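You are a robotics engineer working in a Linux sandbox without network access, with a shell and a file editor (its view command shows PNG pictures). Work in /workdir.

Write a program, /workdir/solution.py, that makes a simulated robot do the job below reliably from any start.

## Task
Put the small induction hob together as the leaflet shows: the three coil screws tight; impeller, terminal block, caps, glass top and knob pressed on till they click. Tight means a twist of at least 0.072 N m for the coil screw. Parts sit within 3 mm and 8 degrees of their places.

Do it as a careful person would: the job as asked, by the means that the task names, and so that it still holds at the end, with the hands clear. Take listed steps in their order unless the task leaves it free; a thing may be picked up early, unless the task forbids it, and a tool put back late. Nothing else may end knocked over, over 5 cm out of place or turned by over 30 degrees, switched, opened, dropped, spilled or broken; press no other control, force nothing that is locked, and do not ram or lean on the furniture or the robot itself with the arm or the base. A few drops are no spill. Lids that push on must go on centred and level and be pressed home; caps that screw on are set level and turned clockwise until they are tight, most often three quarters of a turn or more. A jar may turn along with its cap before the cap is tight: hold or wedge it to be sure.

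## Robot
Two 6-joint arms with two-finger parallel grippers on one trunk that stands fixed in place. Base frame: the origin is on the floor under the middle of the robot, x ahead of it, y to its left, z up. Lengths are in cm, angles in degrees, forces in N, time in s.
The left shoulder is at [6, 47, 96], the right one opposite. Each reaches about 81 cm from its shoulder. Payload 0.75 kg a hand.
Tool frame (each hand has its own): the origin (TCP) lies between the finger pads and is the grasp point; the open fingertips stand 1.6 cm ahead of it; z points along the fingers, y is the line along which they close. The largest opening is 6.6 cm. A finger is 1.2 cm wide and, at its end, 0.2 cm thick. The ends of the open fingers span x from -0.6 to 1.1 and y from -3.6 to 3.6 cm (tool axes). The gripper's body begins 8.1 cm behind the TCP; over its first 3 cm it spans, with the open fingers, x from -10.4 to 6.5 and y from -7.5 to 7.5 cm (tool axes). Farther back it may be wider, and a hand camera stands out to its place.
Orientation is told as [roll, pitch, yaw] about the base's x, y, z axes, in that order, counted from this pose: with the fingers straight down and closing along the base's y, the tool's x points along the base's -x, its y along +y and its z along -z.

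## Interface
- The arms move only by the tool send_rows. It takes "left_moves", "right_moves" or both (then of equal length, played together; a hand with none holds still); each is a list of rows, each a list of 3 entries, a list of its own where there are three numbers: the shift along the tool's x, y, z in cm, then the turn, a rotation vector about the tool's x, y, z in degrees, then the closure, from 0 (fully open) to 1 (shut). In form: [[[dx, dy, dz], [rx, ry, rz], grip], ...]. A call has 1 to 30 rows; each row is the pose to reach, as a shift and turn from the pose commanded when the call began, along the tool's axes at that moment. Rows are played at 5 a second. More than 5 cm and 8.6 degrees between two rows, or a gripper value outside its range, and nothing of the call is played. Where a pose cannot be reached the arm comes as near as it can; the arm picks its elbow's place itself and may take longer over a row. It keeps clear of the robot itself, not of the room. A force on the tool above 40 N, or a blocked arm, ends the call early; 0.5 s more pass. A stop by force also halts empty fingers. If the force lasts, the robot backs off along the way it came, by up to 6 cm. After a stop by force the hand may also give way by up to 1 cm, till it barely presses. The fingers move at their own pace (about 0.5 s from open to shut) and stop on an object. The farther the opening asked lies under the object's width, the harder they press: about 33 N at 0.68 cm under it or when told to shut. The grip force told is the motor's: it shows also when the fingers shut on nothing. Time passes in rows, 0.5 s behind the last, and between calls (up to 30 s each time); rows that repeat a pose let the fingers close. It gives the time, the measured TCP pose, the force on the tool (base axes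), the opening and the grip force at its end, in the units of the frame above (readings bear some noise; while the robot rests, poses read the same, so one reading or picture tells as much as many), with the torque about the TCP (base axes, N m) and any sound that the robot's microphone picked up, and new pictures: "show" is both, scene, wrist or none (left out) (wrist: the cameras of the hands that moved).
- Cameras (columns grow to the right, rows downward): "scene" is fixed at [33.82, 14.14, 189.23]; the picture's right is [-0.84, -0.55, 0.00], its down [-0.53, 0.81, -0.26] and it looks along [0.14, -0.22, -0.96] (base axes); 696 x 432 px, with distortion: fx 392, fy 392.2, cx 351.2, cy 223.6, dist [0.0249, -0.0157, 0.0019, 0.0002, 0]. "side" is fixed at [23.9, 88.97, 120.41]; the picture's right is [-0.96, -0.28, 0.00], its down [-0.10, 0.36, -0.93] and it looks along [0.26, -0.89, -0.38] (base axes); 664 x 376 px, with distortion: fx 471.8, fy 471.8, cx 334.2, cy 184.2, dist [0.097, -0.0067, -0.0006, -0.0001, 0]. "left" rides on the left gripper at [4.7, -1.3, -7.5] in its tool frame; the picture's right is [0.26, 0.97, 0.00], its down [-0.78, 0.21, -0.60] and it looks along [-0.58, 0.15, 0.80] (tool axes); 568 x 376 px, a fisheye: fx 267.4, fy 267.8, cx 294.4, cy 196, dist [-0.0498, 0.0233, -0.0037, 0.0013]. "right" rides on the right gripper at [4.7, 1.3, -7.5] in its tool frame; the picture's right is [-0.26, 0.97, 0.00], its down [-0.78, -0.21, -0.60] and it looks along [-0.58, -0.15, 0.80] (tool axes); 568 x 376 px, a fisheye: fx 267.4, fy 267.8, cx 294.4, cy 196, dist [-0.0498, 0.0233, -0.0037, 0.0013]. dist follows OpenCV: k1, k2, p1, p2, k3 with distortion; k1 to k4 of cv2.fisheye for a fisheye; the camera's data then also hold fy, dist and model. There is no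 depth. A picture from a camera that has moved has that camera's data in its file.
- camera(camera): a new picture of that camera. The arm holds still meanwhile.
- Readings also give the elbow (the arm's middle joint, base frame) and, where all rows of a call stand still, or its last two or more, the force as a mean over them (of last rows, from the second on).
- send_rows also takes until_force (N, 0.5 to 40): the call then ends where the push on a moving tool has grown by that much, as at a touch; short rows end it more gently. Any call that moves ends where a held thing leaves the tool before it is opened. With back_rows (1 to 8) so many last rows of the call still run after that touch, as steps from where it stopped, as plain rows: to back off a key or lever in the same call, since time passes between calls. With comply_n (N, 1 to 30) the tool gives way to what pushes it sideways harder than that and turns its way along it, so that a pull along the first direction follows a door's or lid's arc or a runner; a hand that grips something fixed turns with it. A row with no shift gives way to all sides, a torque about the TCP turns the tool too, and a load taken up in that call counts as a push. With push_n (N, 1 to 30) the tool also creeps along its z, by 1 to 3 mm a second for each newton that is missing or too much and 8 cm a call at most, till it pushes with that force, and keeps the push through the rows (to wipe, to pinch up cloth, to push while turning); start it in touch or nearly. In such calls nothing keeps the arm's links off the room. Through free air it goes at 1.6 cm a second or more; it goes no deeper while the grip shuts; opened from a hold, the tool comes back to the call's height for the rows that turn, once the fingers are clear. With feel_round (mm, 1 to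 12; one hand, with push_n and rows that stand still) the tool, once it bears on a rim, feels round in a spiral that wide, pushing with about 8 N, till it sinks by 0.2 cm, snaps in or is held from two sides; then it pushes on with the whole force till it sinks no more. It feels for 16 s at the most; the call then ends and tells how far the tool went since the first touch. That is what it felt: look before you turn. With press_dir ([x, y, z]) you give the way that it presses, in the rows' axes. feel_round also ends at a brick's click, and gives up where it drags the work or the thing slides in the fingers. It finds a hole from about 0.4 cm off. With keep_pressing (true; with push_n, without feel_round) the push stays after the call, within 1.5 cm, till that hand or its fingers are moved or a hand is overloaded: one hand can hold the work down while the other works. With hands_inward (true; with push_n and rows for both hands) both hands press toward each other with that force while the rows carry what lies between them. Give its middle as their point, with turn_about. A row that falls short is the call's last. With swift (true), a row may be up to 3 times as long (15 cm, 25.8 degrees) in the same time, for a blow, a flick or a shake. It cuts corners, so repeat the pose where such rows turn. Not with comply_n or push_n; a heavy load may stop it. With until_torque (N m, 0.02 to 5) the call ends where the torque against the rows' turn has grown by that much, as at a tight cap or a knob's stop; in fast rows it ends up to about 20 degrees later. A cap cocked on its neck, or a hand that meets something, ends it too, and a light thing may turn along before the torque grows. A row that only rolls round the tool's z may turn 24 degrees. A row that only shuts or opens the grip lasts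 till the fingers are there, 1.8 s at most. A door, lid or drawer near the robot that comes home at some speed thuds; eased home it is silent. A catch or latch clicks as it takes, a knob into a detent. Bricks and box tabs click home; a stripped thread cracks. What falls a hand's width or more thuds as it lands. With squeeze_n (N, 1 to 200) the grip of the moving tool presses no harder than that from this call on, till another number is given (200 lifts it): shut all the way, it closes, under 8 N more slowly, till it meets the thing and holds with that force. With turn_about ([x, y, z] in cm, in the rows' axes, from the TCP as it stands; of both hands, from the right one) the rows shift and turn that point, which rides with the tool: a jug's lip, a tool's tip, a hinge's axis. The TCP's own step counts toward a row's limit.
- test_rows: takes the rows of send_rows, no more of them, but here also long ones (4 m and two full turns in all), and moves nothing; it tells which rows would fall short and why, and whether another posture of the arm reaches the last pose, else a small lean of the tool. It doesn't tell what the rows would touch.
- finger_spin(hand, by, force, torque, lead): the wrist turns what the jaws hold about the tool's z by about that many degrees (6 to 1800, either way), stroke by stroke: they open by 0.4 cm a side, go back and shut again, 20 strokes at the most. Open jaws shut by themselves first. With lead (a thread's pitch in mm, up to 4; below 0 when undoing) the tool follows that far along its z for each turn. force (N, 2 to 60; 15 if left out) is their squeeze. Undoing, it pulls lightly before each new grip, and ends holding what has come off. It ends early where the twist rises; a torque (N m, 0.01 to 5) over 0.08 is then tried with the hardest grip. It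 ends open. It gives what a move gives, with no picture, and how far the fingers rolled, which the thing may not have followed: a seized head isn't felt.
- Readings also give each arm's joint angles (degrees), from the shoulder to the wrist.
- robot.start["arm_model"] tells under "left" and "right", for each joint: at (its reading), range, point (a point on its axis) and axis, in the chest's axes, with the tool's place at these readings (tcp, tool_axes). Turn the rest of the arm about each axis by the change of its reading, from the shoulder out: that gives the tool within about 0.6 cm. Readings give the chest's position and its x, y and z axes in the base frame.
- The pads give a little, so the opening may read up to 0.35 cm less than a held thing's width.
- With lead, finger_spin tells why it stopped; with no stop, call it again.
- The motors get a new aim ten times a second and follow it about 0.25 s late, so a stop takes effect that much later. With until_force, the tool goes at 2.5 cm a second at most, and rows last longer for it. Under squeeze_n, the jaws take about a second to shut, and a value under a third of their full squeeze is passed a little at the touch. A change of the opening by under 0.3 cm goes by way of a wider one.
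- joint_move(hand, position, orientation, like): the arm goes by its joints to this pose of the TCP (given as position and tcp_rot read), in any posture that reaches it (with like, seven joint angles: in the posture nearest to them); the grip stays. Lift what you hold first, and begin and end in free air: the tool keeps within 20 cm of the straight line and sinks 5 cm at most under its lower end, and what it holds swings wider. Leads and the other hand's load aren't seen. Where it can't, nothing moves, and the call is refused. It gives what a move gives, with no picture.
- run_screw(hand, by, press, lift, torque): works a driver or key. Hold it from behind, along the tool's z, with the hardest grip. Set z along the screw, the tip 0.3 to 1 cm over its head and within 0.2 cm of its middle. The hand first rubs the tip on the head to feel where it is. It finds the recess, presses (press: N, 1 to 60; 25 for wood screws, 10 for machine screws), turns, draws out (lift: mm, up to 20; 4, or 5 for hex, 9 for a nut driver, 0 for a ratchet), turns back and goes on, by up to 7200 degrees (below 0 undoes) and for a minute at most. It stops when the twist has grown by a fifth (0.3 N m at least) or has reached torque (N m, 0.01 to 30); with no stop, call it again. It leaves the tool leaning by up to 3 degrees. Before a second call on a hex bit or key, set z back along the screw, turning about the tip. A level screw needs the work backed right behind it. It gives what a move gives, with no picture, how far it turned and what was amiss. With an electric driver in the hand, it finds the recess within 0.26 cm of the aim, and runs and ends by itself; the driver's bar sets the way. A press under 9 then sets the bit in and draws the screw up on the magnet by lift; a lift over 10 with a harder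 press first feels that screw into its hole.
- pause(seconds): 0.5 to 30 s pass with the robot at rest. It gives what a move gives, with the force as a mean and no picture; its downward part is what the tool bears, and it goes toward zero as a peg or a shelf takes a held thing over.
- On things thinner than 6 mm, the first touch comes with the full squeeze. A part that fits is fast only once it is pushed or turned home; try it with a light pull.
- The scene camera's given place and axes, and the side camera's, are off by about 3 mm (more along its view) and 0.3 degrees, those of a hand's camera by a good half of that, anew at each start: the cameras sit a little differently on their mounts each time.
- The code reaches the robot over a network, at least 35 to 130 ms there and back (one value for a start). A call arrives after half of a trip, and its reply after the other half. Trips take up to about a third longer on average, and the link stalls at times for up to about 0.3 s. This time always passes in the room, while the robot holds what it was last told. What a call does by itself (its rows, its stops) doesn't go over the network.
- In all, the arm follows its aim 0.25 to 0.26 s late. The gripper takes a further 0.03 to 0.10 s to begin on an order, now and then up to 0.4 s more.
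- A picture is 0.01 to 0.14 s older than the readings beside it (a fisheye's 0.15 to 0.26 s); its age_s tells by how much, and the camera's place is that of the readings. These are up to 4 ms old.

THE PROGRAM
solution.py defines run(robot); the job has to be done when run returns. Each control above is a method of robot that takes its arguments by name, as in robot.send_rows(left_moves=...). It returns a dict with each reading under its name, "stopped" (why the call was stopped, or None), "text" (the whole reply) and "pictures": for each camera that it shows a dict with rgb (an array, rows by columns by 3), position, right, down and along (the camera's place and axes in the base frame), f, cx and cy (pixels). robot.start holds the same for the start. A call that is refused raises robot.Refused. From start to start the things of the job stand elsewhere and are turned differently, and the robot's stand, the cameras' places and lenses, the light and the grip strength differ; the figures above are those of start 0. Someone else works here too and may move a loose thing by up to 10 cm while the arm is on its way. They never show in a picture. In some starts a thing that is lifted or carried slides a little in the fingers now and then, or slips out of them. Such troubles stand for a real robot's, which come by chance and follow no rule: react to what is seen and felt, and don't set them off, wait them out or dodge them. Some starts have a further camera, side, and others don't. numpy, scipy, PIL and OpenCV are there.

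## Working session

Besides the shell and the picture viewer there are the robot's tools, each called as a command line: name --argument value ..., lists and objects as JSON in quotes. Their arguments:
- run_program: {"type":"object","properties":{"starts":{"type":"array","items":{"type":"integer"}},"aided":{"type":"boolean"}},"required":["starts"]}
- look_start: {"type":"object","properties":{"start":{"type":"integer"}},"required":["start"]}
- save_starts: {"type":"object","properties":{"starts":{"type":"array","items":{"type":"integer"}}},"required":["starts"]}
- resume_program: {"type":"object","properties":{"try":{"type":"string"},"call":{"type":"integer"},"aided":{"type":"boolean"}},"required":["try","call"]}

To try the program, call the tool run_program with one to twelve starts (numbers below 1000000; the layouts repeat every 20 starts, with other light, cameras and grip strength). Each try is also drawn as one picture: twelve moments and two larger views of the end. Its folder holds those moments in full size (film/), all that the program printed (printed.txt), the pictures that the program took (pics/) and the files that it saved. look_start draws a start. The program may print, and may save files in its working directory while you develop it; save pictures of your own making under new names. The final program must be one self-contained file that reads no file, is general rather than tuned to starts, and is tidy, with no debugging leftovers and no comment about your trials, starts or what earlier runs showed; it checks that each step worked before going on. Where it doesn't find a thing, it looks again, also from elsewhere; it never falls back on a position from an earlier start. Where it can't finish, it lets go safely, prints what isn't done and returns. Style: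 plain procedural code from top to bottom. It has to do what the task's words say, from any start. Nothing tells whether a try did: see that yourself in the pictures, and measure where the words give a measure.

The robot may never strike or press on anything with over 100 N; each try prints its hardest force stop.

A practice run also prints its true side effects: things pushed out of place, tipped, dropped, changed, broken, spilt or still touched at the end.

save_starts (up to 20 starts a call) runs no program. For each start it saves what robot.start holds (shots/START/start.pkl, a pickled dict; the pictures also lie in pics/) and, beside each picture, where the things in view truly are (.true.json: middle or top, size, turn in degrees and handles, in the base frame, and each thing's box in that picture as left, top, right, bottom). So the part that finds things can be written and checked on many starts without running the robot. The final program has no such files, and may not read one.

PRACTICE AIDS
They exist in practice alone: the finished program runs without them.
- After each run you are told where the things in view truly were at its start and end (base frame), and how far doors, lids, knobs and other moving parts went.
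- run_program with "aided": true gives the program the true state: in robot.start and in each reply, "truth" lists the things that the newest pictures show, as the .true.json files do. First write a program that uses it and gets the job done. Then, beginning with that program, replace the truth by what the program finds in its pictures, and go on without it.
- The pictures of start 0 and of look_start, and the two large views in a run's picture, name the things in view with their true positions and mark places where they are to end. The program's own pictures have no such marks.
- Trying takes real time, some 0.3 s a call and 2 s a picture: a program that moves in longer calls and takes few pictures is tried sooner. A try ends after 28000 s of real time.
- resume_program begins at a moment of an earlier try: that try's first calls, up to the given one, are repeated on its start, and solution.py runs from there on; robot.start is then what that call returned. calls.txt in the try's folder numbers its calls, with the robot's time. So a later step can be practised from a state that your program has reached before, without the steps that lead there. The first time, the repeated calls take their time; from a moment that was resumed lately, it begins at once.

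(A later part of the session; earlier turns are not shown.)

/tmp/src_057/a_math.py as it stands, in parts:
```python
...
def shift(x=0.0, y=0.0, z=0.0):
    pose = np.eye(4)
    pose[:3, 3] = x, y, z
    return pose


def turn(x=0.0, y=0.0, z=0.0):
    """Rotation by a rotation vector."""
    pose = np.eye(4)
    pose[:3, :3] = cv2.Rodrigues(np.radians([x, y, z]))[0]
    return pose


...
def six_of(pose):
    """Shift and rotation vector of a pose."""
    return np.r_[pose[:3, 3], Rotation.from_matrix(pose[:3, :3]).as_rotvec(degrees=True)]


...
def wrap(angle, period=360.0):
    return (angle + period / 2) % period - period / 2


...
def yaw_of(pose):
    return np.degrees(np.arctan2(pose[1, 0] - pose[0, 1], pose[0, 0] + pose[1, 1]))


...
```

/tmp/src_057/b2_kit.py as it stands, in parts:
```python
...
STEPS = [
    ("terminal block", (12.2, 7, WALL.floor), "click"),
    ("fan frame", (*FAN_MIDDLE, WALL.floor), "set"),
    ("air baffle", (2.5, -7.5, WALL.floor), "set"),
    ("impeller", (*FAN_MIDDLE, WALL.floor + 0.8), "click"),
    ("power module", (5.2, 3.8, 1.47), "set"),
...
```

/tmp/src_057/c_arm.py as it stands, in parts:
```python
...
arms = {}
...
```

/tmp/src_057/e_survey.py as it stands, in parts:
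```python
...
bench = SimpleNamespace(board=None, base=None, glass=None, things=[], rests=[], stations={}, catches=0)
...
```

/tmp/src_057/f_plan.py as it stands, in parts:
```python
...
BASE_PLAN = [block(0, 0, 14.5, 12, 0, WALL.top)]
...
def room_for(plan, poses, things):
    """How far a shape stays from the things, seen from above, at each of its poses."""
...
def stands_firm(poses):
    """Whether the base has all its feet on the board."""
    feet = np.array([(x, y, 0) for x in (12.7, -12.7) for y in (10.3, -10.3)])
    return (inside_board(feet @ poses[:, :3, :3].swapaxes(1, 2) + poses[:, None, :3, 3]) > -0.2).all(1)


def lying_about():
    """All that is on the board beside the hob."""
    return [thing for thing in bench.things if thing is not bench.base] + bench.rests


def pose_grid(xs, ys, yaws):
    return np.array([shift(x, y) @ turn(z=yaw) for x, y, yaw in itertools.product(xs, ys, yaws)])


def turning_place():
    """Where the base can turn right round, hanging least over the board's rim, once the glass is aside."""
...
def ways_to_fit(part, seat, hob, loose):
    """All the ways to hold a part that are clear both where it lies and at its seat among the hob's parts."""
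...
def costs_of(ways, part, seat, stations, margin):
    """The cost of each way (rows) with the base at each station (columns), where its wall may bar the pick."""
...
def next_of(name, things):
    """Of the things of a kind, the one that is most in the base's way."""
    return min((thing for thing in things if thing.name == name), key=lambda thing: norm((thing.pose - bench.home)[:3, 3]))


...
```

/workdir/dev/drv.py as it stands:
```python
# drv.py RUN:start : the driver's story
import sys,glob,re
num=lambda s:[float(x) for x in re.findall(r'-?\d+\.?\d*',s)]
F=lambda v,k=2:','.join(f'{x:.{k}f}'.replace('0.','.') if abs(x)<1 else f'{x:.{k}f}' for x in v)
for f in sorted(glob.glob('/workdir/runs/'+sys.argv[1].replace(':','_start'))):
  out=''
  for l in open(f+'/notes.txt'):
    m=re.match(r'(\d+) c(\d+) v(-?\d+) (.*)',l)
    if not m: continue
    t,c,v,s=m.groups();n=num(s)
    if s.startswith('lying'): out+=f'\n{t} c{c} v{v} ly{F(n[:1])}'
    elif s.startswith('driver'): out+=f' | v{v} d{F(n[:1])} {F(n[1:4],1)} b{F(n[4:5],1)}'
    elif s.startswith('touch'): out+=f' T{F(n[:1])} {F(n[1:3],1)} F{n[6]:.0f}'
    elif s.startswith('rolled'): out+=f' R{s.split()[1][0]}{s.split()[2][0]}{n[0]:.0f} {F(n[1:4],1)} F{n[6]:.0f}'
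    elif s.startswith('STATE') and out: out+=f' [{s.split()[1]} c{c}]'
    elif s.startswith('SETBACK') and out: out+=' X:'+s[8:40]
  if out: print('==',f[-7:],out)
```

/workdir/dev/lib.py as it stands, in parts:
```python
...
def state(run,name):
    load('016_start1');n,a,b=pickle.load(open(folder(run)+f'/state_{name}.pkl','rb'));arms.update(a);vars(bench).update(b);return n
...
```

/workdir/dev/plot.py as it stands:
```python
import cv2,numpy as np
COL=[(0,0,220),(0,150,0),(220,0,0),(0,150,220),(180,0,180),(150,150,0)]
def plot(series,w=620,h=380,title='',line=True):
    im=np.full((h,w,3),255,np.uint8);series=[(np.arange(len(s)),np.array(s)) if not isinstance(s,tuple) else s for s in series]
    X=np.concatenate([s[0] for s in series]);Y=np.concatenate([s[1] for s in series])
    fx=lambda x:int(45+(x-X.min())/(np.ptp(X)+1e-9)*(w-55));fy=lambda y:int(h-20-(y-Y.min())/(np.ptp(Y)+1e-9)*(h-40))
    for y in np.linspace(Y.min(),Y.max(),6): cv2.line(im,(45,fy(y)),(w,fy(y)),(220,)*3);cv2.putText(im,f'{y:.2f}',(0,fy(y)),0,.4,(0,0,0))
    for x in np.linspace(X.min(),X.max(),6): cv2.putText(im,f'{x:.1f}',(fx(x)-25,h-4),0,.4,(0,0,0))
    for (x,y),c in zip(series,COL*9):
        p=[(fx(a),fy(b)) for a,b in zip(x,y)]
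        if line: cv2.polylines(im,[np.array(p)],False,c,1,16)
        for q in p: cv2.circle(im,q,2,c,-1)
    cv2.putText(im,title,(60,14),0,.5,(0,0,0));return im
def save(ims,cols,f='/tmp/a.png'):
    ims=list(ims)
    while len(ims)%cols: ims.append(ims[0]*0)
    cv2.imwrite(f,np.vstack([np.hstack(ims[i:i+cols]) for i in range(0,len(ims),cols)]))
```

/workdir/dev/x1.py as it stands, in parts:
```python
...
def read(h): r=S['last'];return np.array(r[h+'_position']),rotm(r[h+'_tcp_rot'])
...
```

```bash
cd /workdir && cat > /tmp/a.py <<'EOF'
exec(open('/workdir/dev/lib.py').read())
for st in (26,27,28,29,30,31,32,34,35,36):
    state(f'057:{st}','t2')
    print(st,arms['left'].errors[6:9],arms['right'].errors[6:9],bench.board.pose[:3,3],turning_place())
for st in (28,27):
  state(f'057:{st}','t15')
  loose=lying_about()
  middle=turning_place()
  offsets = pose_grid(np.arange(-11, 3, 0.5), np.arange(-12, 12, 0.5), range(0, 360, 30))
  stations = shift(*middle) @ turn(z=yaw_of(bench.home)) @ offsets
  stations=stations[stands_firm(stations)]
  stations=stations[room_for(BASE_PLAN,stations,loose)>.45]
  for name,place,how in STEPS[13:16]+STEPS[19:]:
    part=next_of(name,loose);ways=ways_to_fit(part,shift(*place),bench.base.shape,loose)
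    c=costs_of(ways,part,shift(*place),stations,1.2).min(0)
    print(st,name,len(ways),[(y,round(c[m].min(),1),six_of(stations[m][c[m].argmin()])[:2].round(1)) for y in range(-180,180,30) for m in [np.array([abs(wrap(yaw_of(s)-y))<5 for s in stations])] if m.any() and c[m].min()<99])
EOF
python /tmp/a.py; grep -v "stations\|slide" runs/057_start28/notes.txt | awk '$1>1290 && $1<1400' | cut -c1-150
```

```text
26 [ 0.06  0.01 -0.04] [-0.06 -0.01  0.04] [56.16 -0.98 75.21] [61.36  2.59 75.16]
27 [ 0.1  -0.12  0.03] [-0.07  0.12 -0.03] [56.05 -1.13 75.24] [61.26  2.42 75.28]
28 [ 0.08 -0.03 -0.09] [-0.06  0.03  0.09] [55.7  -1.86 75.22] [60.74  1.61 75.2 ]
29 [ 0.02 -0.03 -0.03] [-0.03  0.04  0.03] [55.82 -2.04 75.22] [61.11  1.37 75.25]
30 [0.03 0.01 0.07] [-0.01 -0.   -0.07] [55.73 -0.95 75.16] [60.93  2.61 75.23]
31 [-0.76  0.14  0.15] [ 0.75 -0.14 -0.15] [56.45 -1.01 75.47] [61.64  2.54 75.44]
32 [ 0.09 -0.1   0.05] [-0.07  0.09 -0.05] [56.06 -1.39 75.22] [61.28  2.13 75.23]
34 [ 0.21  0.18 -0.04] [-0.27 -0.14  0.04] [56.95 -1.51 75.29] [62.17  1.98 75.26]
35 [-0.35 -0.06 -0.06] [0.35 0.06 0.05] [55.49 -1.72 75.06] [60.76  1.76 75.06]
36 [-0.49  0.01  0.05] [ 0.5  -0.01 -0.05] [55.79 -1.43 75.3 ] [61.01  2.07 75.32]
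28 screw 72 [(-180, np.float64(3.0), array([56.4, -4.1])), (90, np.float64(0.8), array([56.4, -4.6])), (120, np.float64(1.7), array([58.5, -2.6])), (150, np.float64(2.4), array([56.5, -0.6]))]
28 screw 72 [(-180, np.float64(0.6), array([58.9, -7.1])), (-150, np.float64(0.6), array([58.5, -1.6])), (-120, np.float64(0.7), array([58.5, -2.1])), (-90, np.float64(0.7), array([54. , -1.6]))]
28 screw 72 [(-90, np.float64(1.9), array([56.4, -4.6])), (-60, np.float64(2.2), array([58.5, -2.6])), (-30, np.float64(1.6), array([56.5, -0.6])), (0, np.float64(1.2), array([56.4, -4.1]))]
28 sensor holder 168 [(-180, np.float64(1.7), array([56.9, -7.1])), (-150, np.float64(3.6), array([58.5, -1.6])), (-120, np.float64(3.5), array([58.5, -2.1])), (-90, np.float64(1.7), array([54.4, -4.6])), (-60, np.float64(4.5), array([58.5, -2.6])), (-30, np.float64(5.2), array([56.5, -0.6])), (0, np.float64(3.5), array([56.9, -7.1])), (90, np.float64(3.2), array([54.4, -4.6])), (120, np.float64(5.1), array([58.5, -2.6])), (150, np.float64(4.3), array([56.5, -0.6]))]
28 heat sensor 168 [(-180, np.float64(1.8), array([56.9, -7.1])), (-150, np.float64(3.7), array([58.5, -1.6])), (-120, np.float64(3.5), array([58.5, -2.1])), (-90, np.float64(1.8), array([54.4, -4.6])), (-60, np.float64(4.6), array([58.5, -2.6])), (-30, np.float64(5.2), array([56.5, -0.6])), (0, np.float64(3.6), array([56.9, -7.1])), (90, np.float64(3.2), array([54.4, -4.6])), (120, np.float64(5.1), array([58.5, -2.6])), (150, np.float64(4.3), array([56.5, -0.6]))]
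27 screw 72 [(90, np.float64(1.0), array([56.8, -3.9])), (120, np.float64(2.5), array([58.3, -0.9])), (150, np.float64(3.1), array([56.8,  0.1]))]
27 screw 72 [(-180, np.float64(0.6), array([59.3, -6.3])), (-150, np.float64(2.8), array([58.8,  3.7])), (-120, np.float64(0.9), array([58.8, -1.3])), (-90, np.float64(0.9), array([54.8, -1.4]))]
27 screw 72 [(-90, np.float64(2.4), array([56.8, -3.9])), (-60, np.float64(3.1), array([58.3, -0.9])), (-30, np.float64(2.1), array([56.8,  0.1])), (0, np.float64(1.7), array([57.3, -3.9]))]
27 sensor holder 168 [(-180, np.float64(2.1), array([57.3, -6.4])), (-150, np.float64(6.4), array([58.3,  4.1])), (-120, np.float64(4.0), array([58.8, -1.3])), (-90, np.float64(2.1), array([54.8, -3.9])), (-60, np.float64(5.2), array([58.3, -0.9])), (-30, np.float64(5.8), array([56.8,  0.1])), (0, np.float64(4.0), array([57.3, -6.4])), (90, np.float64(3.5), array([54.8, -3.9])), (120, np.float64(6.0), array([58.3, -0.9])), (150, np.float64(4.6), array([56.8,  0.1]))]
27 heat sensor 168 [(-180, np.float64(2.1), array([57.3, -6.4])), (-150, np.float64(6.4), array([58.3,  4.1])), (-120, np.float64(4.0), array([58.8, -1.3])), (-90, np.float64(2.1), array([54.8, -3.9])), (-60, np.float64(5.2), array([58.3, -0.9])), (-30, np.float64(5.9), array([56.8,  0.1])), (0, np.float64(4.1), array([57.3, -6.4])), (90, np.float64(3.6), array([54.8, -3.9])), (120, np.float64(6.0), array([58.3, -0.9])), (150, np.float64(4.6), array([56.8,  0.1]))]
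1296 c845 v129 confirm base 0.78 [-0.03 0.04 0.08 0.11 0.15 -0.1 ]
1296 c845 v129 refit screw 0.82 [-0.03 -0.01 -0.01 -0.17 -0.31 -0. ]
1296 c845 v129 sits 0.92 [-0.03 -0.01 -0.01 -0.17 -0.31 -0. ]
1296 c845 v129 STATE t16 02:49:03 cpu 130
1305 c849 v131 confirm base 0.79 [-0.01 -0. 0.02 0.02 -0.01 0.13]
1338 c872 v133 confirm base 0.79 [ 0.02 -0.07 0.04 -0.02 -0.01 -0.15]
1352 c883 v133 ---- screw right 8 0.21
1361 c886 v134 refit screw 0.81 [ 0.06 -0.01 -0. 0. -0. -0. ]
1366 c891 v134 at grasp [ 0.08 -0.02 0.01] [-0.7 -1.2 2.4]
1368 c892 v134 soft 0.79 22.7
1369 c893 v134 closed [ 0.16 0.06 -0.05] 0.79
1376 c896 v135 in hand 0.58 [-0.09 -0.01 -0. -0. 0.17 -0. ] far 0.06 [-0.12 -0.01 0.06 -0. 4.03 -0. ]
1376 c896 v135 confirm base 0.83 [-0.01 -0.02 0.02 0.04 -0.07 0.08]
1378 c898 v136 in hand 0.65 [-0.01 -0. 0.01 -0. 0.14 -0. ] far 0.01 [ 0.16 -0. -0.13 -0. -3.43 -0. ]
1378 c898 v136 confirm base 0.83 [ 0.01 -0.01 0.02 0.07 -0.08 -0. ]
1378 c898 v136 room [0.15] 0.010630354890532632
1386 c907 v136 lowered 1.1 [0.07 0.02 0.07] [-2.8 -2.7 5.6]
1390 c908 v136 seated [0.07 0.02 0.04]
1395 c913 v137 confirm base 0.82 [-0.02 0.01 0.07 0.06 -0.07 -0.08]
1395 c913 v137 refit screw 0.77 [-0.02 -0. 0.02 -0.18 0.1 -0. ]
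1395 c913 v137 sits 0.87 [-0.02 -0. 0.02 -0.18 0.1 -0. ]
1395 c913 v137 STATE t17 02:52:39 cpu 133
1395 c913 v137 SETBACK there is no way to get the screw to its seat 
```

```bash
cd /workdir && python dev/drv.py '057:27' | cut -c1-2300 | head -8; python dev/drv.py '057:35' | cut -c1-1500
```

```text
== start27 
1497 c1026 v149 ly.87 | v150 d.75 -.4,-.2,7.6 b-.3 | v151 d.84 .0,-.2,7.5 b-.2 | v152 d.77 .0,-.2,7.5 b-.3 T4.72 .1,-.0 F6 RFF152 .0,.0,4.5 F7 | v153 d.76 -.2,-.2,7.5 b-.3 T4.63 .0,-.0 F6 RFF151 -.1,.1,4.5 F5 | v154 d.75 -.2,-.3,7.5 b-.3 T4.76 .2,-.2 F8 RFF151 -.1,.1,4.4 F5 | v155 d.74 -.2,-.3,7.5 b-.3 T4.49 .1,-.0 F6 RFF152 .0,-.0,4.3 F6 | v156 d.78 -.4,-.3,7.4 b-.3 T4.41 .1,-.1 F6 RFF152 -.2,.2,4.2 F7 | v157 d.72 -.3,-.2,7.4 b-.3 T4.38 .1,-.1 F8 RFF151 .0,.1,4.2 F9 | v158 d.76 -.5,-.2,7.3 b-.3 T4.44 .1,-.1 F6 RFF152 -.3,.1,4.1 F6 | v159 d.77 -.3,-.2,7.2 b-.3 T4.28 .1,-.1 F7 RFT-17 .0,-.1,4.2 F-3 | v160 d.73 -.4,-.2,7.2 b-.3 T4.26 .1,.0 F6 RTT-96 -.1,-.3,4.1 F1 | v161 d.73 -.8,-.2,7.2 b-.2
1731 c1189 v162 ly.85 [t19 c1189]
1735 c1191 v163 ly.87 | v164 d.75 -.2,-.1,7.7 b-.1 | v165 d.72 -.2,-.1,7.7 b-.1 T4.73 -.0,-.2 F9 RFF152 -.3,-.1,4.1 F2 | v166 d.75 -.4,-.2,7.6 b-.1 T3.49 .1,-.1 F6 RFF152 -.2,.0,3.5 F4 | v167 d.76 -.3,-.1,7.7 b-.1 T3.42 .1,-.1 F4 RFF152 -.1,.1,3.4 F11 | v168 d.74 -.3,-.1,7.7 b-.2 T3.33 .2,-.1 F10 RFF152 -.1,-.1,3.2 F12 | v169 d.76 -.2,-.2,7.6 b-.2 T3.33 .1,-.0 F6 RFF152 -.1,.0,3.3 F8 | v170 d.78 -.2,-.2,7.6 b-.2 T3.29 .2,-.0 F9 RFF152 .0,.0,3.3 F3 | v171 d.76 -.3,-.1,7.6 b-.2 T3.27 .2,-.1 F5 RFF152 -.1,.1,3.2 F11 | v172 d.74 -.3,-.1,7.5 b-.2 T3.23 .1,.0 F8 RFF152 -.1,.1,3.2 F9 | v173 d.73 -.2,-.1,7.5 b-.2 T3.26 .1,-.0 F6 RFF152 -.1,-.1,3.2 F9 | v174 d.72 -.2,-.1,7.4 b-.2 T3.25 .1,-.0 F6 RFF152 -.1,-.2,3.2 F11 | v175 d.71 -.2,-.2,7.3 b-.2 T3.28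 .1,-.1 F5 RFF152 -.0,-.1,3.2 F11 | v176 d.77 -.2,-.2,7.2 b-.2 T3.27 .1,-.0 F4 RFF152 -.1,.1,3.2 F8 | v177 d.75 -.2,-.3,7.2 b-.2 T3.28 .2,.0 F6 RFF152 -.1,.1,3.2 F10 | v178 d.70 -.2,-.2,7.1 b-.2 T3.36 .3,-.1 F8 RFF153 -.1,.0,3.3 F6 | v179 d.75 -.1,-.2,7.0 b-.2 T3.34 .1,.0 F8 RFF152 -.0,.1,3.2 F9 | v180 d.73 -.2,-.2,7.0 b-.2 T3.34 .1,.1 F8 RFF152 .0,.0,3.3 F8 | v181 d.71 -.2,-.2,6.9 b-.1 T3.76 .1,-.0 F6 RFF152 -.1,.1,3.4 F1 | v182 d.75 -.2,-.1,7.0 b-.2 T3.32 .1,-.0 F6 RFF152 -.1,-.1,3.2 F10
2162 c1462 v183 ly.84 X:a screw does not get tight 
2235 c1500 v196 ly.88 | v197 d.79 -.2,-.1,7.7 b-.2 | v198 d.67 -.2,-.1,7.7 b-.2 T3.46 .2,-.3 F10 RFF152 -.0,-.0,3.4 F5 | v199 d.69 -.3,-.1,7.6 b-.3 T3.43 .1,-.0 F7 RFF152 -.2,.1,3.4 F9 | v200 d.71 -.2,-.1,7.6 b-.3 T3.36 .1,-.1 F9 RFF152 -.1,-.1,3.3 F5 | v201 d.75 -.3,-.1,7.6 b-.3 T3.35 .1,-.0 F10 RFF152 -.1,.0,3.3 F7 | v202 d.75 -.3,-.1,7.6 b-.3 T3.35 .1,-.0 F6 RFF152 .0,-.0,3.3 F10 | v203 d.73 -.4,-.1,7.5 b-.3 T3.32 .1,.0 F7 RFF152 -.2,.0,3.3 F11 | v204 d.71 -.2,-.0,7.5 b-.3 T3.36 .0,.1 F6 RFF152 -.1,-.0,3.3 F8 | v205 d.71 -.2,-.1,7.4 b-.3 T4.01 .1,-.1 F6 RFF152 -.1,.0,3.4 F7 | v206 d.73 -.2,-.1,7.4 b-.3 T3.37 .1,-.0 F6 RFF152 -.1,.0,3.3 F9 | v207 d.76 -.1,-.1,7.4 b-.3 T3.40 .1,-.0 F11 RFF152 .0,.1,3.4 F2 | v208 d.70 -.2,-.0,7.4 b-.3 T3.38 .1,-.0 F8 RFF152 -.2,.0,3.4 F8 | v209 d.77 -.1,-.0,7.4 b-.3 T3.40 .1,-.1 F9 RFF152 .2,-.1,3.4 F9 | v210 d.69 -.3,-.0,7.4 b-.3 T3.25 .1,-.1 F10 RFF152 -.1,-.0,3.2 F6 | v211 d.71 -.3,-.0,7.4 b-.3 T3.30 .2,-.1 F6 RFF152 -.1,.0,3.2 F10 | v212 d.70 -.2,.1,7.4 b-.3 T3.25 .1,-.1 F10 RFF152 -.1,.0,3.2 F6 | v213 d.72 -.3,.0,7.3 b-.3 T3.41 .0,.1 F7 RFF152 -.2,-.0,3.4 F7 | v214 d.75 -.1,.0,7.3 b-.3 T3.39 .1,-.0 F6 RFF152 -.1,.1,3.3 F8 | v215 d.71 -.1,.0,7.2 b-.3 T3.94 .1,-.0 F8 RFF152 -.1,.0,3.7 F1
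2675 c1777 v216 ly.88 X:a screw does not get tight 
2748 c1815 v229 ly.86 | v230 d.79 -.3,-.1,7.6 b-.3 | v231 d.69 -.3,-.1,7.6 b-.3 T3.49 .1,-.1 F6 RFF152 -.2,.1,3.5 F5 | v232 d.69 -.2,-.1,7.7 b-.3 T3.36 .1,-.2 F7 RFF152 .1,.0,3.3 F5 | v233 d.73 -.3,-.1,7.6 b-.3 T3.41 .1,-.1 F7 RFF151 -.2,.1,3.3 F6 | v234 d.78 -.1,-.1,7.6 b-.3 T3.40 .1,.0 F6 RFF152 -.1,.1,3.4 F10 | v235 d.73 -.1,-.0,7.6 b-.3 T3.39 .1,-.1 F10 RFF152 -.0,.0,3.3 F10 | v236 d.71 -.2,-.0,7.5 b-.3 T3.47 .1,-.0 F7 RFF152 -.2,.0,3.4 F6 | v237 d.81 -.0,-.1,7.5 b-.3 T3.49 .2,-.1 F10 RFF152 .1,.0,3.5 F7 | v238 d.74 -.2,-.1,7.6 b-.3 T3.39 .1,-.0 F6 RFF152 -.0,-.0,3.4 F11 | v239 d.71 -.2,-.1,7.6 b-.4 T3.26 .1,-.1 F7 RFF152 -.1,-.0,3.2 F8 | v240 d.75 -.2,-.1,7.5 b-.3 T3.40 .1,-.1 F6 RFF152 -.1,-.0,3.3 F7 | v241 d.77 -.1,-.1,7.5 b-.3 T3.36 .1,-.0 F6 RFF152 .1,-.1,3.3 F8 | v242 d.69 -.2,-.1,7.4 b-.3 T3.46 .1,-.1 F9 RFF151 -.0,-.0,3.5 F6 | v243 d.72 -.2,-.1,7.4 b-.3 T4.04 .1,-.1 F6 RFF151 -.1,.0,3.5 F0 | v244 d.70 -.2,-.1,7.5 b-.3 T3.34 .1,-.0 F6 RFF152 -.1,-.0,3.3 F8 | v245 d.76 -.2,-.0,7.5 b-.4 T3.34 .1,-.1 F6 RFF152 .1,-.0,3.3 F6 | v246 d.69 -.3,-.1,7.4 b-.3 T3.35 .1,-.1 F10 RFF152 -.3,.1,3.3 F6 | v247 d.78 -.1,-.1,7.4 b-.3 T3.34 .1,.0 F11 RFF152 -.1,.1,3.3 F10 | v248 d.73 -.1,-.0,7.3 b-.3 T3.41 .2,-.1 F6 RFF152 .0,.1,3.4 F7
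== start35 
1301 c908 v118 ly.86 | v119 d.74 -.4,-.1,7.6 b-.2 | v120 d.71 -.4,-.1,7.7 b-.2 T4.74 .1,-.1 F5 RFF151 -.2,.2,4.5 F1 | v121 d.71 -.3,-.1,7.5 b-.3 T4.87 -.0,-.0 F10 RFF151 -.1,.1,4.5 F8 | v122 d.72 -.3,-.1,7.5 b-.3 T4.83 .1,-.0 F8 RFF151 -.1,.2,4.5 F5 | v123 d.71 -.0,-.1,7.2 b-.3 T4.87 .1,-.1 F6 RFF152 -.1,.1,4.5 F5 | v124 d.75 -.1,-.1,7.2 b-.3 T4.61 .1,.2 F8 RFF152 -.0,.1,4.4 F6 | v125 d.72 -.1,-.1,7.2 b-.2 T4.57 .1,.2 F6 RFF152 -.1,.1,4.4 F9 | v126 d.73 -.1,-.0,7.2 b-.2 T4.50 .0,.1 F6 RFF152 -.0,.0,4.3 F6 | v127 d.78 -.2,-.1,7.2 b-.2 T4.49 .1,.1 F6 RFF152 -.1,.1,4.3 F2 | v128 d.73 -.3,-.1,7.2 b-.2 T4.35 .2,.1 F7 RFT70 -.2,-.1,4.2 F0 | v129 d.67 -.3,-.1,7.2 b-.3 T4.51 .1,-.2 F6 RTT-99 .2,.1,4.2 F-1 | v130 d.71 -.3,-.1,7.2 b-.2
1546 c1072 v131 ly.87 [t19 c1072]
1550 c1074 v132 ly.86 | v133 d.75 -.3,-.0,7.7 b-.2 | v134 d.65 -.3,-.1,7.8 b-.3 T4.60 .1,-.1 F12 RFF152 -.0,-.0,4.4 F11 | v135 d.68 -.4,-.1,7.8 b-.3 T4.54 .1,-.1 F3 RFF152 -.2,.1,4.4 F8 | v136 d.71 -.2,-.1,7.7 b-.3 T4.52 .2,-.2 F11 RFF151 -.0,.1,4.3 F6 | v137 d.76 -.3,-.1,7.7 b-.3 T4.57 .1,-.0 F6 RFF151 -.2,.1,4.3 F3 | v138 d.73 -.2,-.0,7.7 b-.3 T4.59 .1,-.1 F3 RFF151 -.1,.1,4.3 F5 | v139 d.72 -.2,-.0,7.7 b-.3 T4.33 .1,.1 F7 RFF152 -.1,.1,4.2 F9 | v140 d.72 -.2,-.0,7.7 b-.3 T4.32 .1,.1 F7 RFF152 -.1,.0,4.1 F10 | v141 d.70 -.3,-.0,7.7 b-.3 T4.30 .1,.0 F6 RFT64 -.1,-.4,4.1 F4 | v142 d.72 -.1,-.0,7.7 b-.3 T4.24 .2,-.1 F10 RTT-106 .1,-.3,4.1 F6 | v143 d.70 -.5,-.0,7.7 b-.3
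1792 c1236 v144 ly.85 [t20 c1236]
1866 c1283 v149 ly.86 | v150 d.75 -.3,.0,7.7 b-.1 | v151 d.74 -.2,-.0,7.7 b-.1 T4.90 .0,-.2 F7 RFF151 -.1,.1,4.5 F4 | v152 d.72 -.2,.0,7.7 b-.1 T4.65 .0,-.1 F11 RFF152 -.0,.0,4.5 F0 | v153 d.71 -.2,.0,7.7 b-.1 T4.59 .1,.1 F9 RFF152 -.1,.1,4.4 F9 | v154 d.74 -.2,.0,7.7 b-.2 T4.24 .1,-.1 F6 RFF151 -.4,-.1,4.0 F6 | v155 d.68 .0,-.1,7.2 b-.2 T4.55 .0,.0 F6 RFF152 -.0,-.1,4.4 F2 | v156 d.71 -.1,-.2,7.2 b-.1 T4.52 .0,.0 F6 RFF151 .1,.0,4.3 F2 | v157 d.73 -.2,-.2,7.2 b-.2 T4.35 .0,.1 F6 RFF152 -.1,.1,4.2 F10 | v158 d.72 -.2,-.2,7.3 b-.2 T4.20 .1,.1 F8 RFF151 -.0,.0,4.0 F9 | v159 d.77 -.3,-.2,7.1 b-.1 T4.27 .2,-.1 F12 RFT-110 .1,-.2,4.2 F4 | v160 d.74 -.5,-.2,7.1 b-.1 T4.19 .1,-.1 F7 RTT-98 -.1,-.3,4.1 F0 | v161 d.74 -.9,-.2,7.0 b-.1
2106 c1446 v162 ly.87 [t21 c1446] [t22 c1495] [t23 c1528]
2230 c1531 v173 ly.87
2259 c1554 v174 ly.87 [t24 c1554] [before c1616] [t25 c1652] [t26 c1652] [t27 c1684]
2459 c1687 v191 ly.84
2486 c1709 v192 ly.85 [t28 c1709] [t29 c1719]
```

```bash
cd /workdir && grep -v "stations\|slide" runs/057_start27/notes.txt | awk '$1>1290 && $1<1440' | grep -v confirm | cut -c1-150; python dev/show.py 057:27 4 130 3 139n 140n 141n 142n 143n 144n 165 166 167n 182n 198n 199n
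```

```text
1299 c876 v132 ---- screw right 8 0.6
1314 c881 v133 refit screw 0.75 [ 0.01 0.07 -0. 0. -0. -0. ]
1319 c887 v133 at grasp [ 0.01 0.03 -0.05] [-0.4 0.8 -3.8]
1320 c888 v133 soft 0.84 7.6
1321 c889 v133 closed [0.13 0.15 0.12] 0.84
1328 c892 v134 in hand 0.62 [-0.05 0.01 0. -0. -0.03 0. ] far -0.04 [-0.09 0. 0.09 -0. -0.94 0. ]
1330 c894 v135 in hand 0.56 [-0. 0. 0.01 -0. -0.02 0. ] far -0.02 [-0.04 0. 0.1 -0. -1.02 0. ]
1330 c894 v135 room [0.28] 0.506756535571212
1339 c905 v135 lowered 3.58 [ 0.07 0.01 -0.4 ] [-6.2 -4.5 6.4]
1343 c906 v135 seated [ 0.08 0.01 -0.41]
1348 c911 v136 refit screw 0.74 [ 0. 0. -0.02 0.28 0.09 -0. ]
1348 c911 v136 sits 0.84 [ 0. 0. -0.02 0.28 0.09 -0. ]
1348 c911 v136 STATE t17 02:52:25 cpu 137
1348 c911 v136 ---- screw right 14 1.26
1352 c913 v137 refit screw 0.73 [ 0.09 -0.01 -0. -0. -0. 0. ]
1357 c918 v137 at grasp [ 0.06 0.05 -0. ] [-1.1 -0.9 1.2]
1358 c919 v137 soft 0.87 5.6
1359 c920 v137 closed [ 0.04 0.07 -0.07] 0.87
1366 c923 v138 in hand 0.66 [ 0.01 -0.01 0.01 -0. 0.07 -0. ] far 0.07 [-0.04 0. 0.16 -0. 1.38 0. ]
1369 c925 v139 in hand 0.68 [-0. -0.01 -0. -0. 0.08 -0. ] far -0.0 [-0.01 -0. 0.05 -0. 2.14 -0. ]
1369 c925 v139 room [0.22] 0.6790214458099646
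1376 c934 v139 lowered 1.56 [ 0.07 0.06 -0.2 ] [-7.9 -8.5 5.7]
1380 c935 v139 seated [ 0.15 0.11 -0.2 ]
1385 c940 v140 refit screw 0.28 [ 0.11 0.1 0.03 -0.62 0.76 0. ]
1385 c940 v140 sits 0.65 [ 0.06 -0.03 0.47 21.06 37.79 0.2 ]
1385 c940 v140 DOUBT
1389 c942 v141 refit screw 0.53 [ 0.04 0.02 -0. 0. -0. -0. ]
1396 c950 v141 at grasp [0.05 0.08 0.07] [-4. -3.4 0.6]
1397 c951 v141 soft 0.84 4.9
1400 c955 v141 closed [-0.04 -0.04 -0.15] 0.84
1406 c958 v142 in hand 0.44 [ 0.55 0.01 0.17 0. -1.05 0. ] far 0.26 [ 0.55 0.01 0.17 0. -1.05 0. ]
1408 c960 v143 in hand 0.53 [ 0.01 0. 0. 0. -0.11 0. ] far 0.09 [ 0.09 -0. 0.25 -0. 0.04 -0. ]
1408 c960 v143 room [0.4] 1.2366462815325634
1421 c977 v143 lowered 3.67 [ 0.07 0.1 -0.39] [-6.1 -5.6 6.3]
1425 c978 v143 seated [ 0.07 0.1 -0.4 ]
1430 c983 v144 refit screw 0.64 [-0.01 -0.05 -0.07 0.58 0.09 -0. ]
1430 c983 v144 sits 0.74 [-0.01 -0.05 -0.07 0.58 0.09 -0. ]
1430 c983 v144 STATE t18 02:55:00 cpu 139
```

View /tmp/a.png

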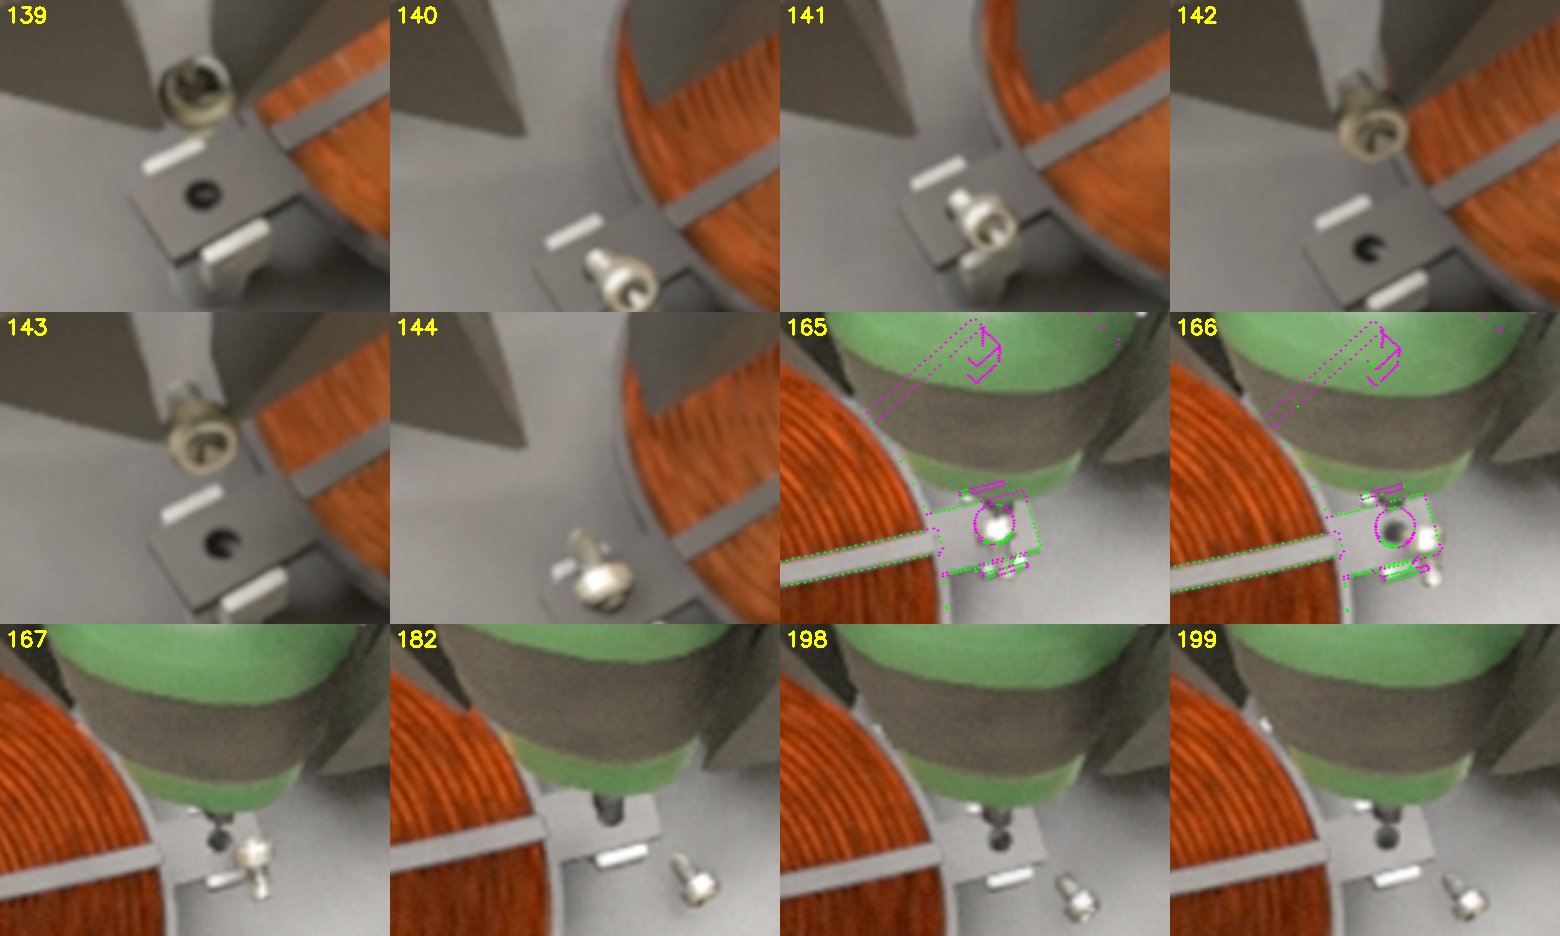

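```bash
cd /workdir; python dev/drv.py '057:32' | cut -c1-1300; python dev/drv.py '057:29' | cut -c1-1100
```

```text
screw: M4 pitch .07, 5.6-5.7 turns from first contact (tip z 3.5) to seat (3.1); head d.8 h.35. Fingers turn it down OK (own 300deg strokes); slip torque ~0.1?? caps pop ("heard: pop") when shaft is knocked. base collision: square corners 14.5x12, top 5.0.
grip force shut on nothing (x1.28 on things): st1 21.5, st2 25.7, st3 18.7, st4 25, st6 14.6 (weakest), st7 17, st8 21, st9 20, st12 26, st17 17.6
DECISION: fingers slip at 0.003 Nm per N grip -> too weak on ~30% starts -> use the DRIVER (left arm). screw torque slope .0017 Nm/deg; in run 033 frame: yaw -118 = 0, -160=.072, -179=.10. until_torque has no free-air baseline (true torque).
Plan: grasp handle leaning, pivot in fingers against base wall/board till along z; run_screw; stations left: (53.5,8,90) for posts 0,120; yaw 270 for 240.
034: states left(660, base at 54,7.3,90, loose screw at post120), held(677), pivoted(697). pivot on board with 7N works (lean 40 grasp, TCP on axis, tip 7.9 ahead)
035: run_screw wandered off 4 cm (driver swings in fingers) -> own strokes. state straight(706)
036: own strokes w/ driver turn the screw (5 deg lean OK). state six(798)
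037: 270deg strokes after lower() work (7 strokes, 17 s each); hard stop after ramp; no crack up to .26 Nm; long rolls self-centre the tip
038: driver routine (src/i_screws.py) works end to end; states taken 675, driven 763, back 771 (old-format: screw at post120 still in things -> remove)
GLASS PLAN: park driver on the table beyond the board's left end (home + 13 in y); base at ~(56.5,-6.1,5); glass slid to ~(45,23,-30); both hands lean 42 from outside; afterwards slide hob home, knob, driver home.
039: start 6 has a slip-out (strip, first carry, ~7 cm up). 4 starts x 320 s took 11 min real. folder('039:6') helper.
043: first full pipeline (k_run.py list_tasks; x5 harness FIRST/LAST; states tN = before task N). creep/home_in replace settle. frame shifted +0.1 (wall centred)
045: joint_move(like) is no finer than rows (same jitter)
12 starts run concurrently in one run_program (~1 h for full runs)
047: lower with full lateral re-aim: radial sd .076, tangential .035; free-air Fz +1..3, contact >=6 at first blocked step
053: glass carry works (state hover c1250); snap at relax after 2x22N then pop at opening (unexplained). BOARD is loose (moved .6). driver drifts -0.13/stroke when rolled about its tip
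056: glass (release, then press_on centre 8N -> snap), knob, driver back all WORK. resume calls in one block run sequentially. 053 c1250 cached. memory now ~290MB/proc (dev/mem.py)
== start32 
1766 c1118 v178 ly.86 | v179 d.77 -.4,.0,7.6 b-.3 | v180 d.79 -.4,-.0,7.6 b-.3 T4.88 .1,-.0 F6 RFF150 -.2,.1,4.6 F2 | v181 d.73 -.3,-.0,7.6 b-.3 T4.67 .1,-.1 F7 RFF150 -.0,.1,4.5 F6 | v182 d.78 -.3,-.1,7.6 b-.3 T4.58 .1,.1 F6 RFF150 -.2,.2,4.4 F7 | v183 d.74 -.2,.0,7.5 b-.3 T4.57 .1,-.1 F7 RFF150 -.1,.1,4.4 F8 | v184 d.76 -.3,-.0,7.6 b-.4 T4.61 -.0,-.1 F9 RFF149 -.2,.1,4.3 F5 | v185 d.74 -.2,.0,7.5 b-.3 T4.46 .1,-.0 F6 RFF150 -.2,.1,4.3 F4 | v186 d.76 .1,.0,7.3 b-.3 T4.60 .1,-.0 F6 RFF150 .1,-.0,4.3 F1 | v187 d.82 -.1,-.0,7.2 b-.3 T4.51 .1,-.1 F6 RFF150 -.2,.1,4.3 F5 | v188 d.78 -.0,-.1,7.2 b-.3 T4.38 .0,.0 F6 RFT-111 .1,-.1,4.3 F-3 | v189 d.77 -.2,-.0,7.2 b-.3 T4.42 .1,.0 F6 RTT-98 .1,-.0,4.3 F5 | v190 d.76 -.3,-.1,7.2 b-.3
2021 c1285 v191 ly.85 [t19 c1285]
2024 c1287 v192 ly.87 | v193 d.76 -.3,-.0,7.6 b-.3 | v194 d.72 -.1,.0,7.5 b-.3 T4.76 .0,-.0 F7 RFF150 .0,.0,4.6 F8 | v195 d.72 -.2,-.0,7.5 b-.3 T4.72 .0,-.0 F6 RFF150 -.1,.0,4.5 F4 | v196 d.74 -.2,.0,7.5 b-.3 T4.74 .0,-.1 F7 RFF150 -.0,.0,4.5 F5 | v197 d.75 -.3,.0,7.5 b-.3 T4.72 .1,-.0 F11 RFF150 -.1,.1,4.5 F9 | v198 d.75 -.3,.0,7.5 b-.3 T4.45 .1,-.1 F5 RFF150 -.1,.1,4.3 F6 | v199 d.72 -.3,.0,7.5 b-.3 T4.58 .1,.0 F7 RFF150 -.2,.1,4.3 F1 | v200 d.75 -.3,.0,7.5 b-.3 T4.37 .1,.1 F8 RFF150 -.2,.1,4.2 F6 | v201 d.73 -.2,.1,7.5 b-.4 T4.33 -.0,.1 F7 RFF150 -.2,.0,4.2 F3 | v202 d.72 -.1,.1,7.5 b-.3 T4.31 .1,-.1 F5 RFT-26 -.0,-.1,4.2 F2 | v203 d.74 -.2,.1,7.5 b-.3 T4.28 .1,-.1 F8 RTT-103 .0,-.2,4.2 F3 | v204 d.73 -.5,.1,7.5 b-.3
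2277 c1450 v205 ly.85 [t20 c1450]
2351 c1496 v210 ly.87 | v211 d.75 -.4,-.1,7.5 b-.2 | v212 d.82 .1,-.0,7.5 b-.2 | v213 d.79 .2,-.0,7.2 b-.3 T4.75 .0,-.0 F8 RFF150 .3,-.3,4.6 F11 | v214 d.75 -.3,-.1,7.2 b-.3 T4.69 .1,-.0 F6 RFF150 -.0,-.0,4.5 F5 | v215 d.74 -.3,-.2,7.2 b-.3 T4.64 .0,.0 F6 RFF150 -.3,.1,4.5 F4 | v216 d.72 -.0,.0,7.0 b-.3 T4.55 .1,-.0 F9 RFF149 -.1,.0,4.4 F7 | v217 d.70 -.1,.1,7.0 b-.3 T4.50 .1,-.1 F11 RFF150 .1,.0,4.4 F4 | v218 d.73 -.3,-.0,6.7 b-.4 T4.49 .1,-.2 F6 RFF150 -.3,.1,4.2 F7 | v219 d.78 -.1,.0,6.5 b-.4 T4.59 -.0,-.0 F7 RFF150 -.1,.0,4.3 F5 | v220 d.77 -.1,.0,6.1 b-.5
2566 c1630 v221 ly.87 X:the screwdriver has shifted in t
2643 c1668 v234 ly.85 | v235 d.81 -.6,-.3,7.7 b-.3 | v236 d.85 -.2,-.5,7.6 b-.3 | v237 d.79 -.2,-.5,7.7 b-.4 T4.22 .1,-.0 F7 RFT-32 .1,-.1,4.1 F1 | v238 d.80 -.3,-.4,7.7 b-.4 T4.16 .1,-.1 F11 RTT-108 .0,-.2,4.1 F-0 | v239 d.79 -.6,-.4,7.7 b-.4
2761 c1751 v240 ly.85 [t21 c1751] [t22 c1801] [t23 c1833]
2890 c1836 v251 ly.84
2919 c1856 v252 ly.83 [t24 c1856] [before c1918] [t25 c1952] [t26 c1968] [t27 c1999]
3142 c2002 v270 ly.82
3170 c2021 v271 ly.85 [t28 c2021] [t29 c2031]
== start29 
1386 c946 v120 ly.86 | v121 d.77 -.4,-.0,7.5 b-.3 | v122 d.79 -.4,-.1,7.5 b-.3 T4.94 .0,-.2 F10 RFF147 -.1,.2,4.6 F5 | v123 d.77 -.3,-.1,7.5 b-.3 T4.70 .1,.1 F6 RFF147 -.2,.2,4.5 F9 | v124 d.81 -.2,-.1,7.5 b-.3 T4.65 .1,-.0 F8 RFF147 -.0,.1,4.5 F6 | v125 d.80 -.3,-.1,7.5 b-.3 T4.58 .1,.0 F7 RFF147 -.1,.1,4.4 F8 | v126 d.79 -.3,-.0,7.5 b-.3 T4.49 .1,-.1 F10 RFF147 -.2,.2,4.4 F8 | v127 d.81 -.2,-.0,7.5 b-.3 T4.55 .1,-.0 F8 RFF147 -.3,.1,4.3 F3 | v128 d.78 -.0,.0,7.4 b-.3 T4.47 .0,-.0 F7 RFF147 -.0,-.0,4.3 F9 | v129 d.82 -.2,-.0,7.5 b-.3 T4.35 .1,-.0 F7 RFT-10 .1,-.2,4.3 F-1 | v130 d.78 -.2,-.0,7.5 b-.3 T4.32 .1,-.0 F7 RTT-88 -.0,-.2,4.2 F1 | v131 d.81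 -.4,-.0,7.5 b-.3
1628 c1111 v132 ly.85 [t19 c1111]
1631 c1113 v133 ly.85 | v134 d.75 -.1,-.1,7.7 b-.2 | v135 d.74 -.1,-.2,7.7 b-.2 T4.78 .1,-.1 F6 RFF147 -.0,-.0,4.5 F4 | v136 d.77 -.2,-.2,7.7 b-.2 T4.67 .0,-.0 F6 RFF147 -.1,.0,4.5 F8 | v137 d.76 -.2,-.2,7.7 b-.2 T4.63 .2,-.3 F6 RFF147 .1,.1,4.6 F5 | v138 d.77 -.4,-.2,7.8 b-.3 T4.66 .1,.0 F7 RFF147 -.2,.1,4.3 F5 | v139 d.74 -.3,-.1,7.7 b-.2 T4.50 .0,.0 F6 RFF147 -.1,.0,4.3 F6 | v140 d.79 -.3,-.1,7.7 b-.2 T4.47 .0,.1 F6 RFF147 -.1,.1,4.3 F8 | v141 d.70 -.3,-.1,7.7 b-.2 T4.43 .1,-.0 F6 RFF146 -.1,.0,4.3 F8 | v142 d.79 -.3,-.1,7.7 b-.2 T4.49 .1,-.0 F6 RFF147 -.2,.0,4.2 F2 | v143 d.72 -.3,-.1,7.7 b-.2 T4.48 .1,-.1 F7 RFF147 -.6,-.4,4.0 F6 | v144 d.80 -.3,-.1,7.7 b-.3 T4.22 .1,.0 F12 RFT-17 .1,-.1,4.1 F3 | v145 d.80 -.4,-.1,7.7 b-.2 T4.22 .1,.1 F7 RTT-97 .2,-.0,4.1 F4 | v146 d.75 -.5,-.1,7.7 b-.2
1910 c1300 v147 ly.83 [t20 c1300]
1984 c1346 v152 ly.85 | v153 d.78 -.3,-.1,7.6 b-.3 | v154 d.68 -.4,-.1,7.7 b-.3 T4.72 .0,-.0 F6 RFF146 -.2,.1,4.5 F2 | v155 d.75 -.2,-.0,7.7 b-.3 T4.63 .0,.0 F10 RFF147 -.0,-.0,4.5 F6 | v156 d.79 -.2,-.1,7.6 b-.3 T4.68 .1,-.2 F10 RFF147 -.1,.0,4.5 F6 | v157 d.76 -.3,-.1,7.6 b-.3 T4.74 .1,-.0 F8 RFF147 -.1,.1,4.5 F3 | v158 d.75 -.2,-.0,7.6 b-.3 T4.55 .1,-.1 F7 RFF147 -.0,.1,4.4 F6 | v159 d.71 -.2,-.1,7.6 b-.3 T4.51 .1,.1 F8 RFF147 -.1,.1,4.3 F8 | v160 d.79 -.2,-.1,7.6 b-.3 T4.41 .1,.0 F8 RFF147 -.2,.1,4.3 F4 | v161 d.80 -.1,-.1,7.6 b-.3 T4.36 .1,.0 F8 RFT-28 -.0,-.2,4.2 F-0 | v162 d.74 -.3,-.1,7.6 b-.3 T4.56 .1,-.1 F7 RTF-23 .1,-.2,4.3 F5 | v163 d.74 -.3,-.1,7.6 b-.3 T4.33 .1,-.1 F8 RFT-105 -.1,-.2,4.3 F-1 | v164 d.80 -.5,-.1,7.7 b-.3 T4.31 .1,-.0 F7 RTT-92 .0,-.1,4.2 F-1 | v165 d.77 -.7,-.1,7.7 b-.3
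2243 c1523 v166 ly.84 [t21 c1523] X:the sensor holder is not where i [t22 c1610] [t23 c1645]
2445 c1648 v190 ly.86
2473 c1667 v191 ly.84 [t24 c1667] [before c1729] [t25 c1764] [t26 c1779] [t27 c1808]
2690 c1811 v209 ly.82
2718 c1831 v210 ly.85 [t28 c1831] [t29 c1841]
```

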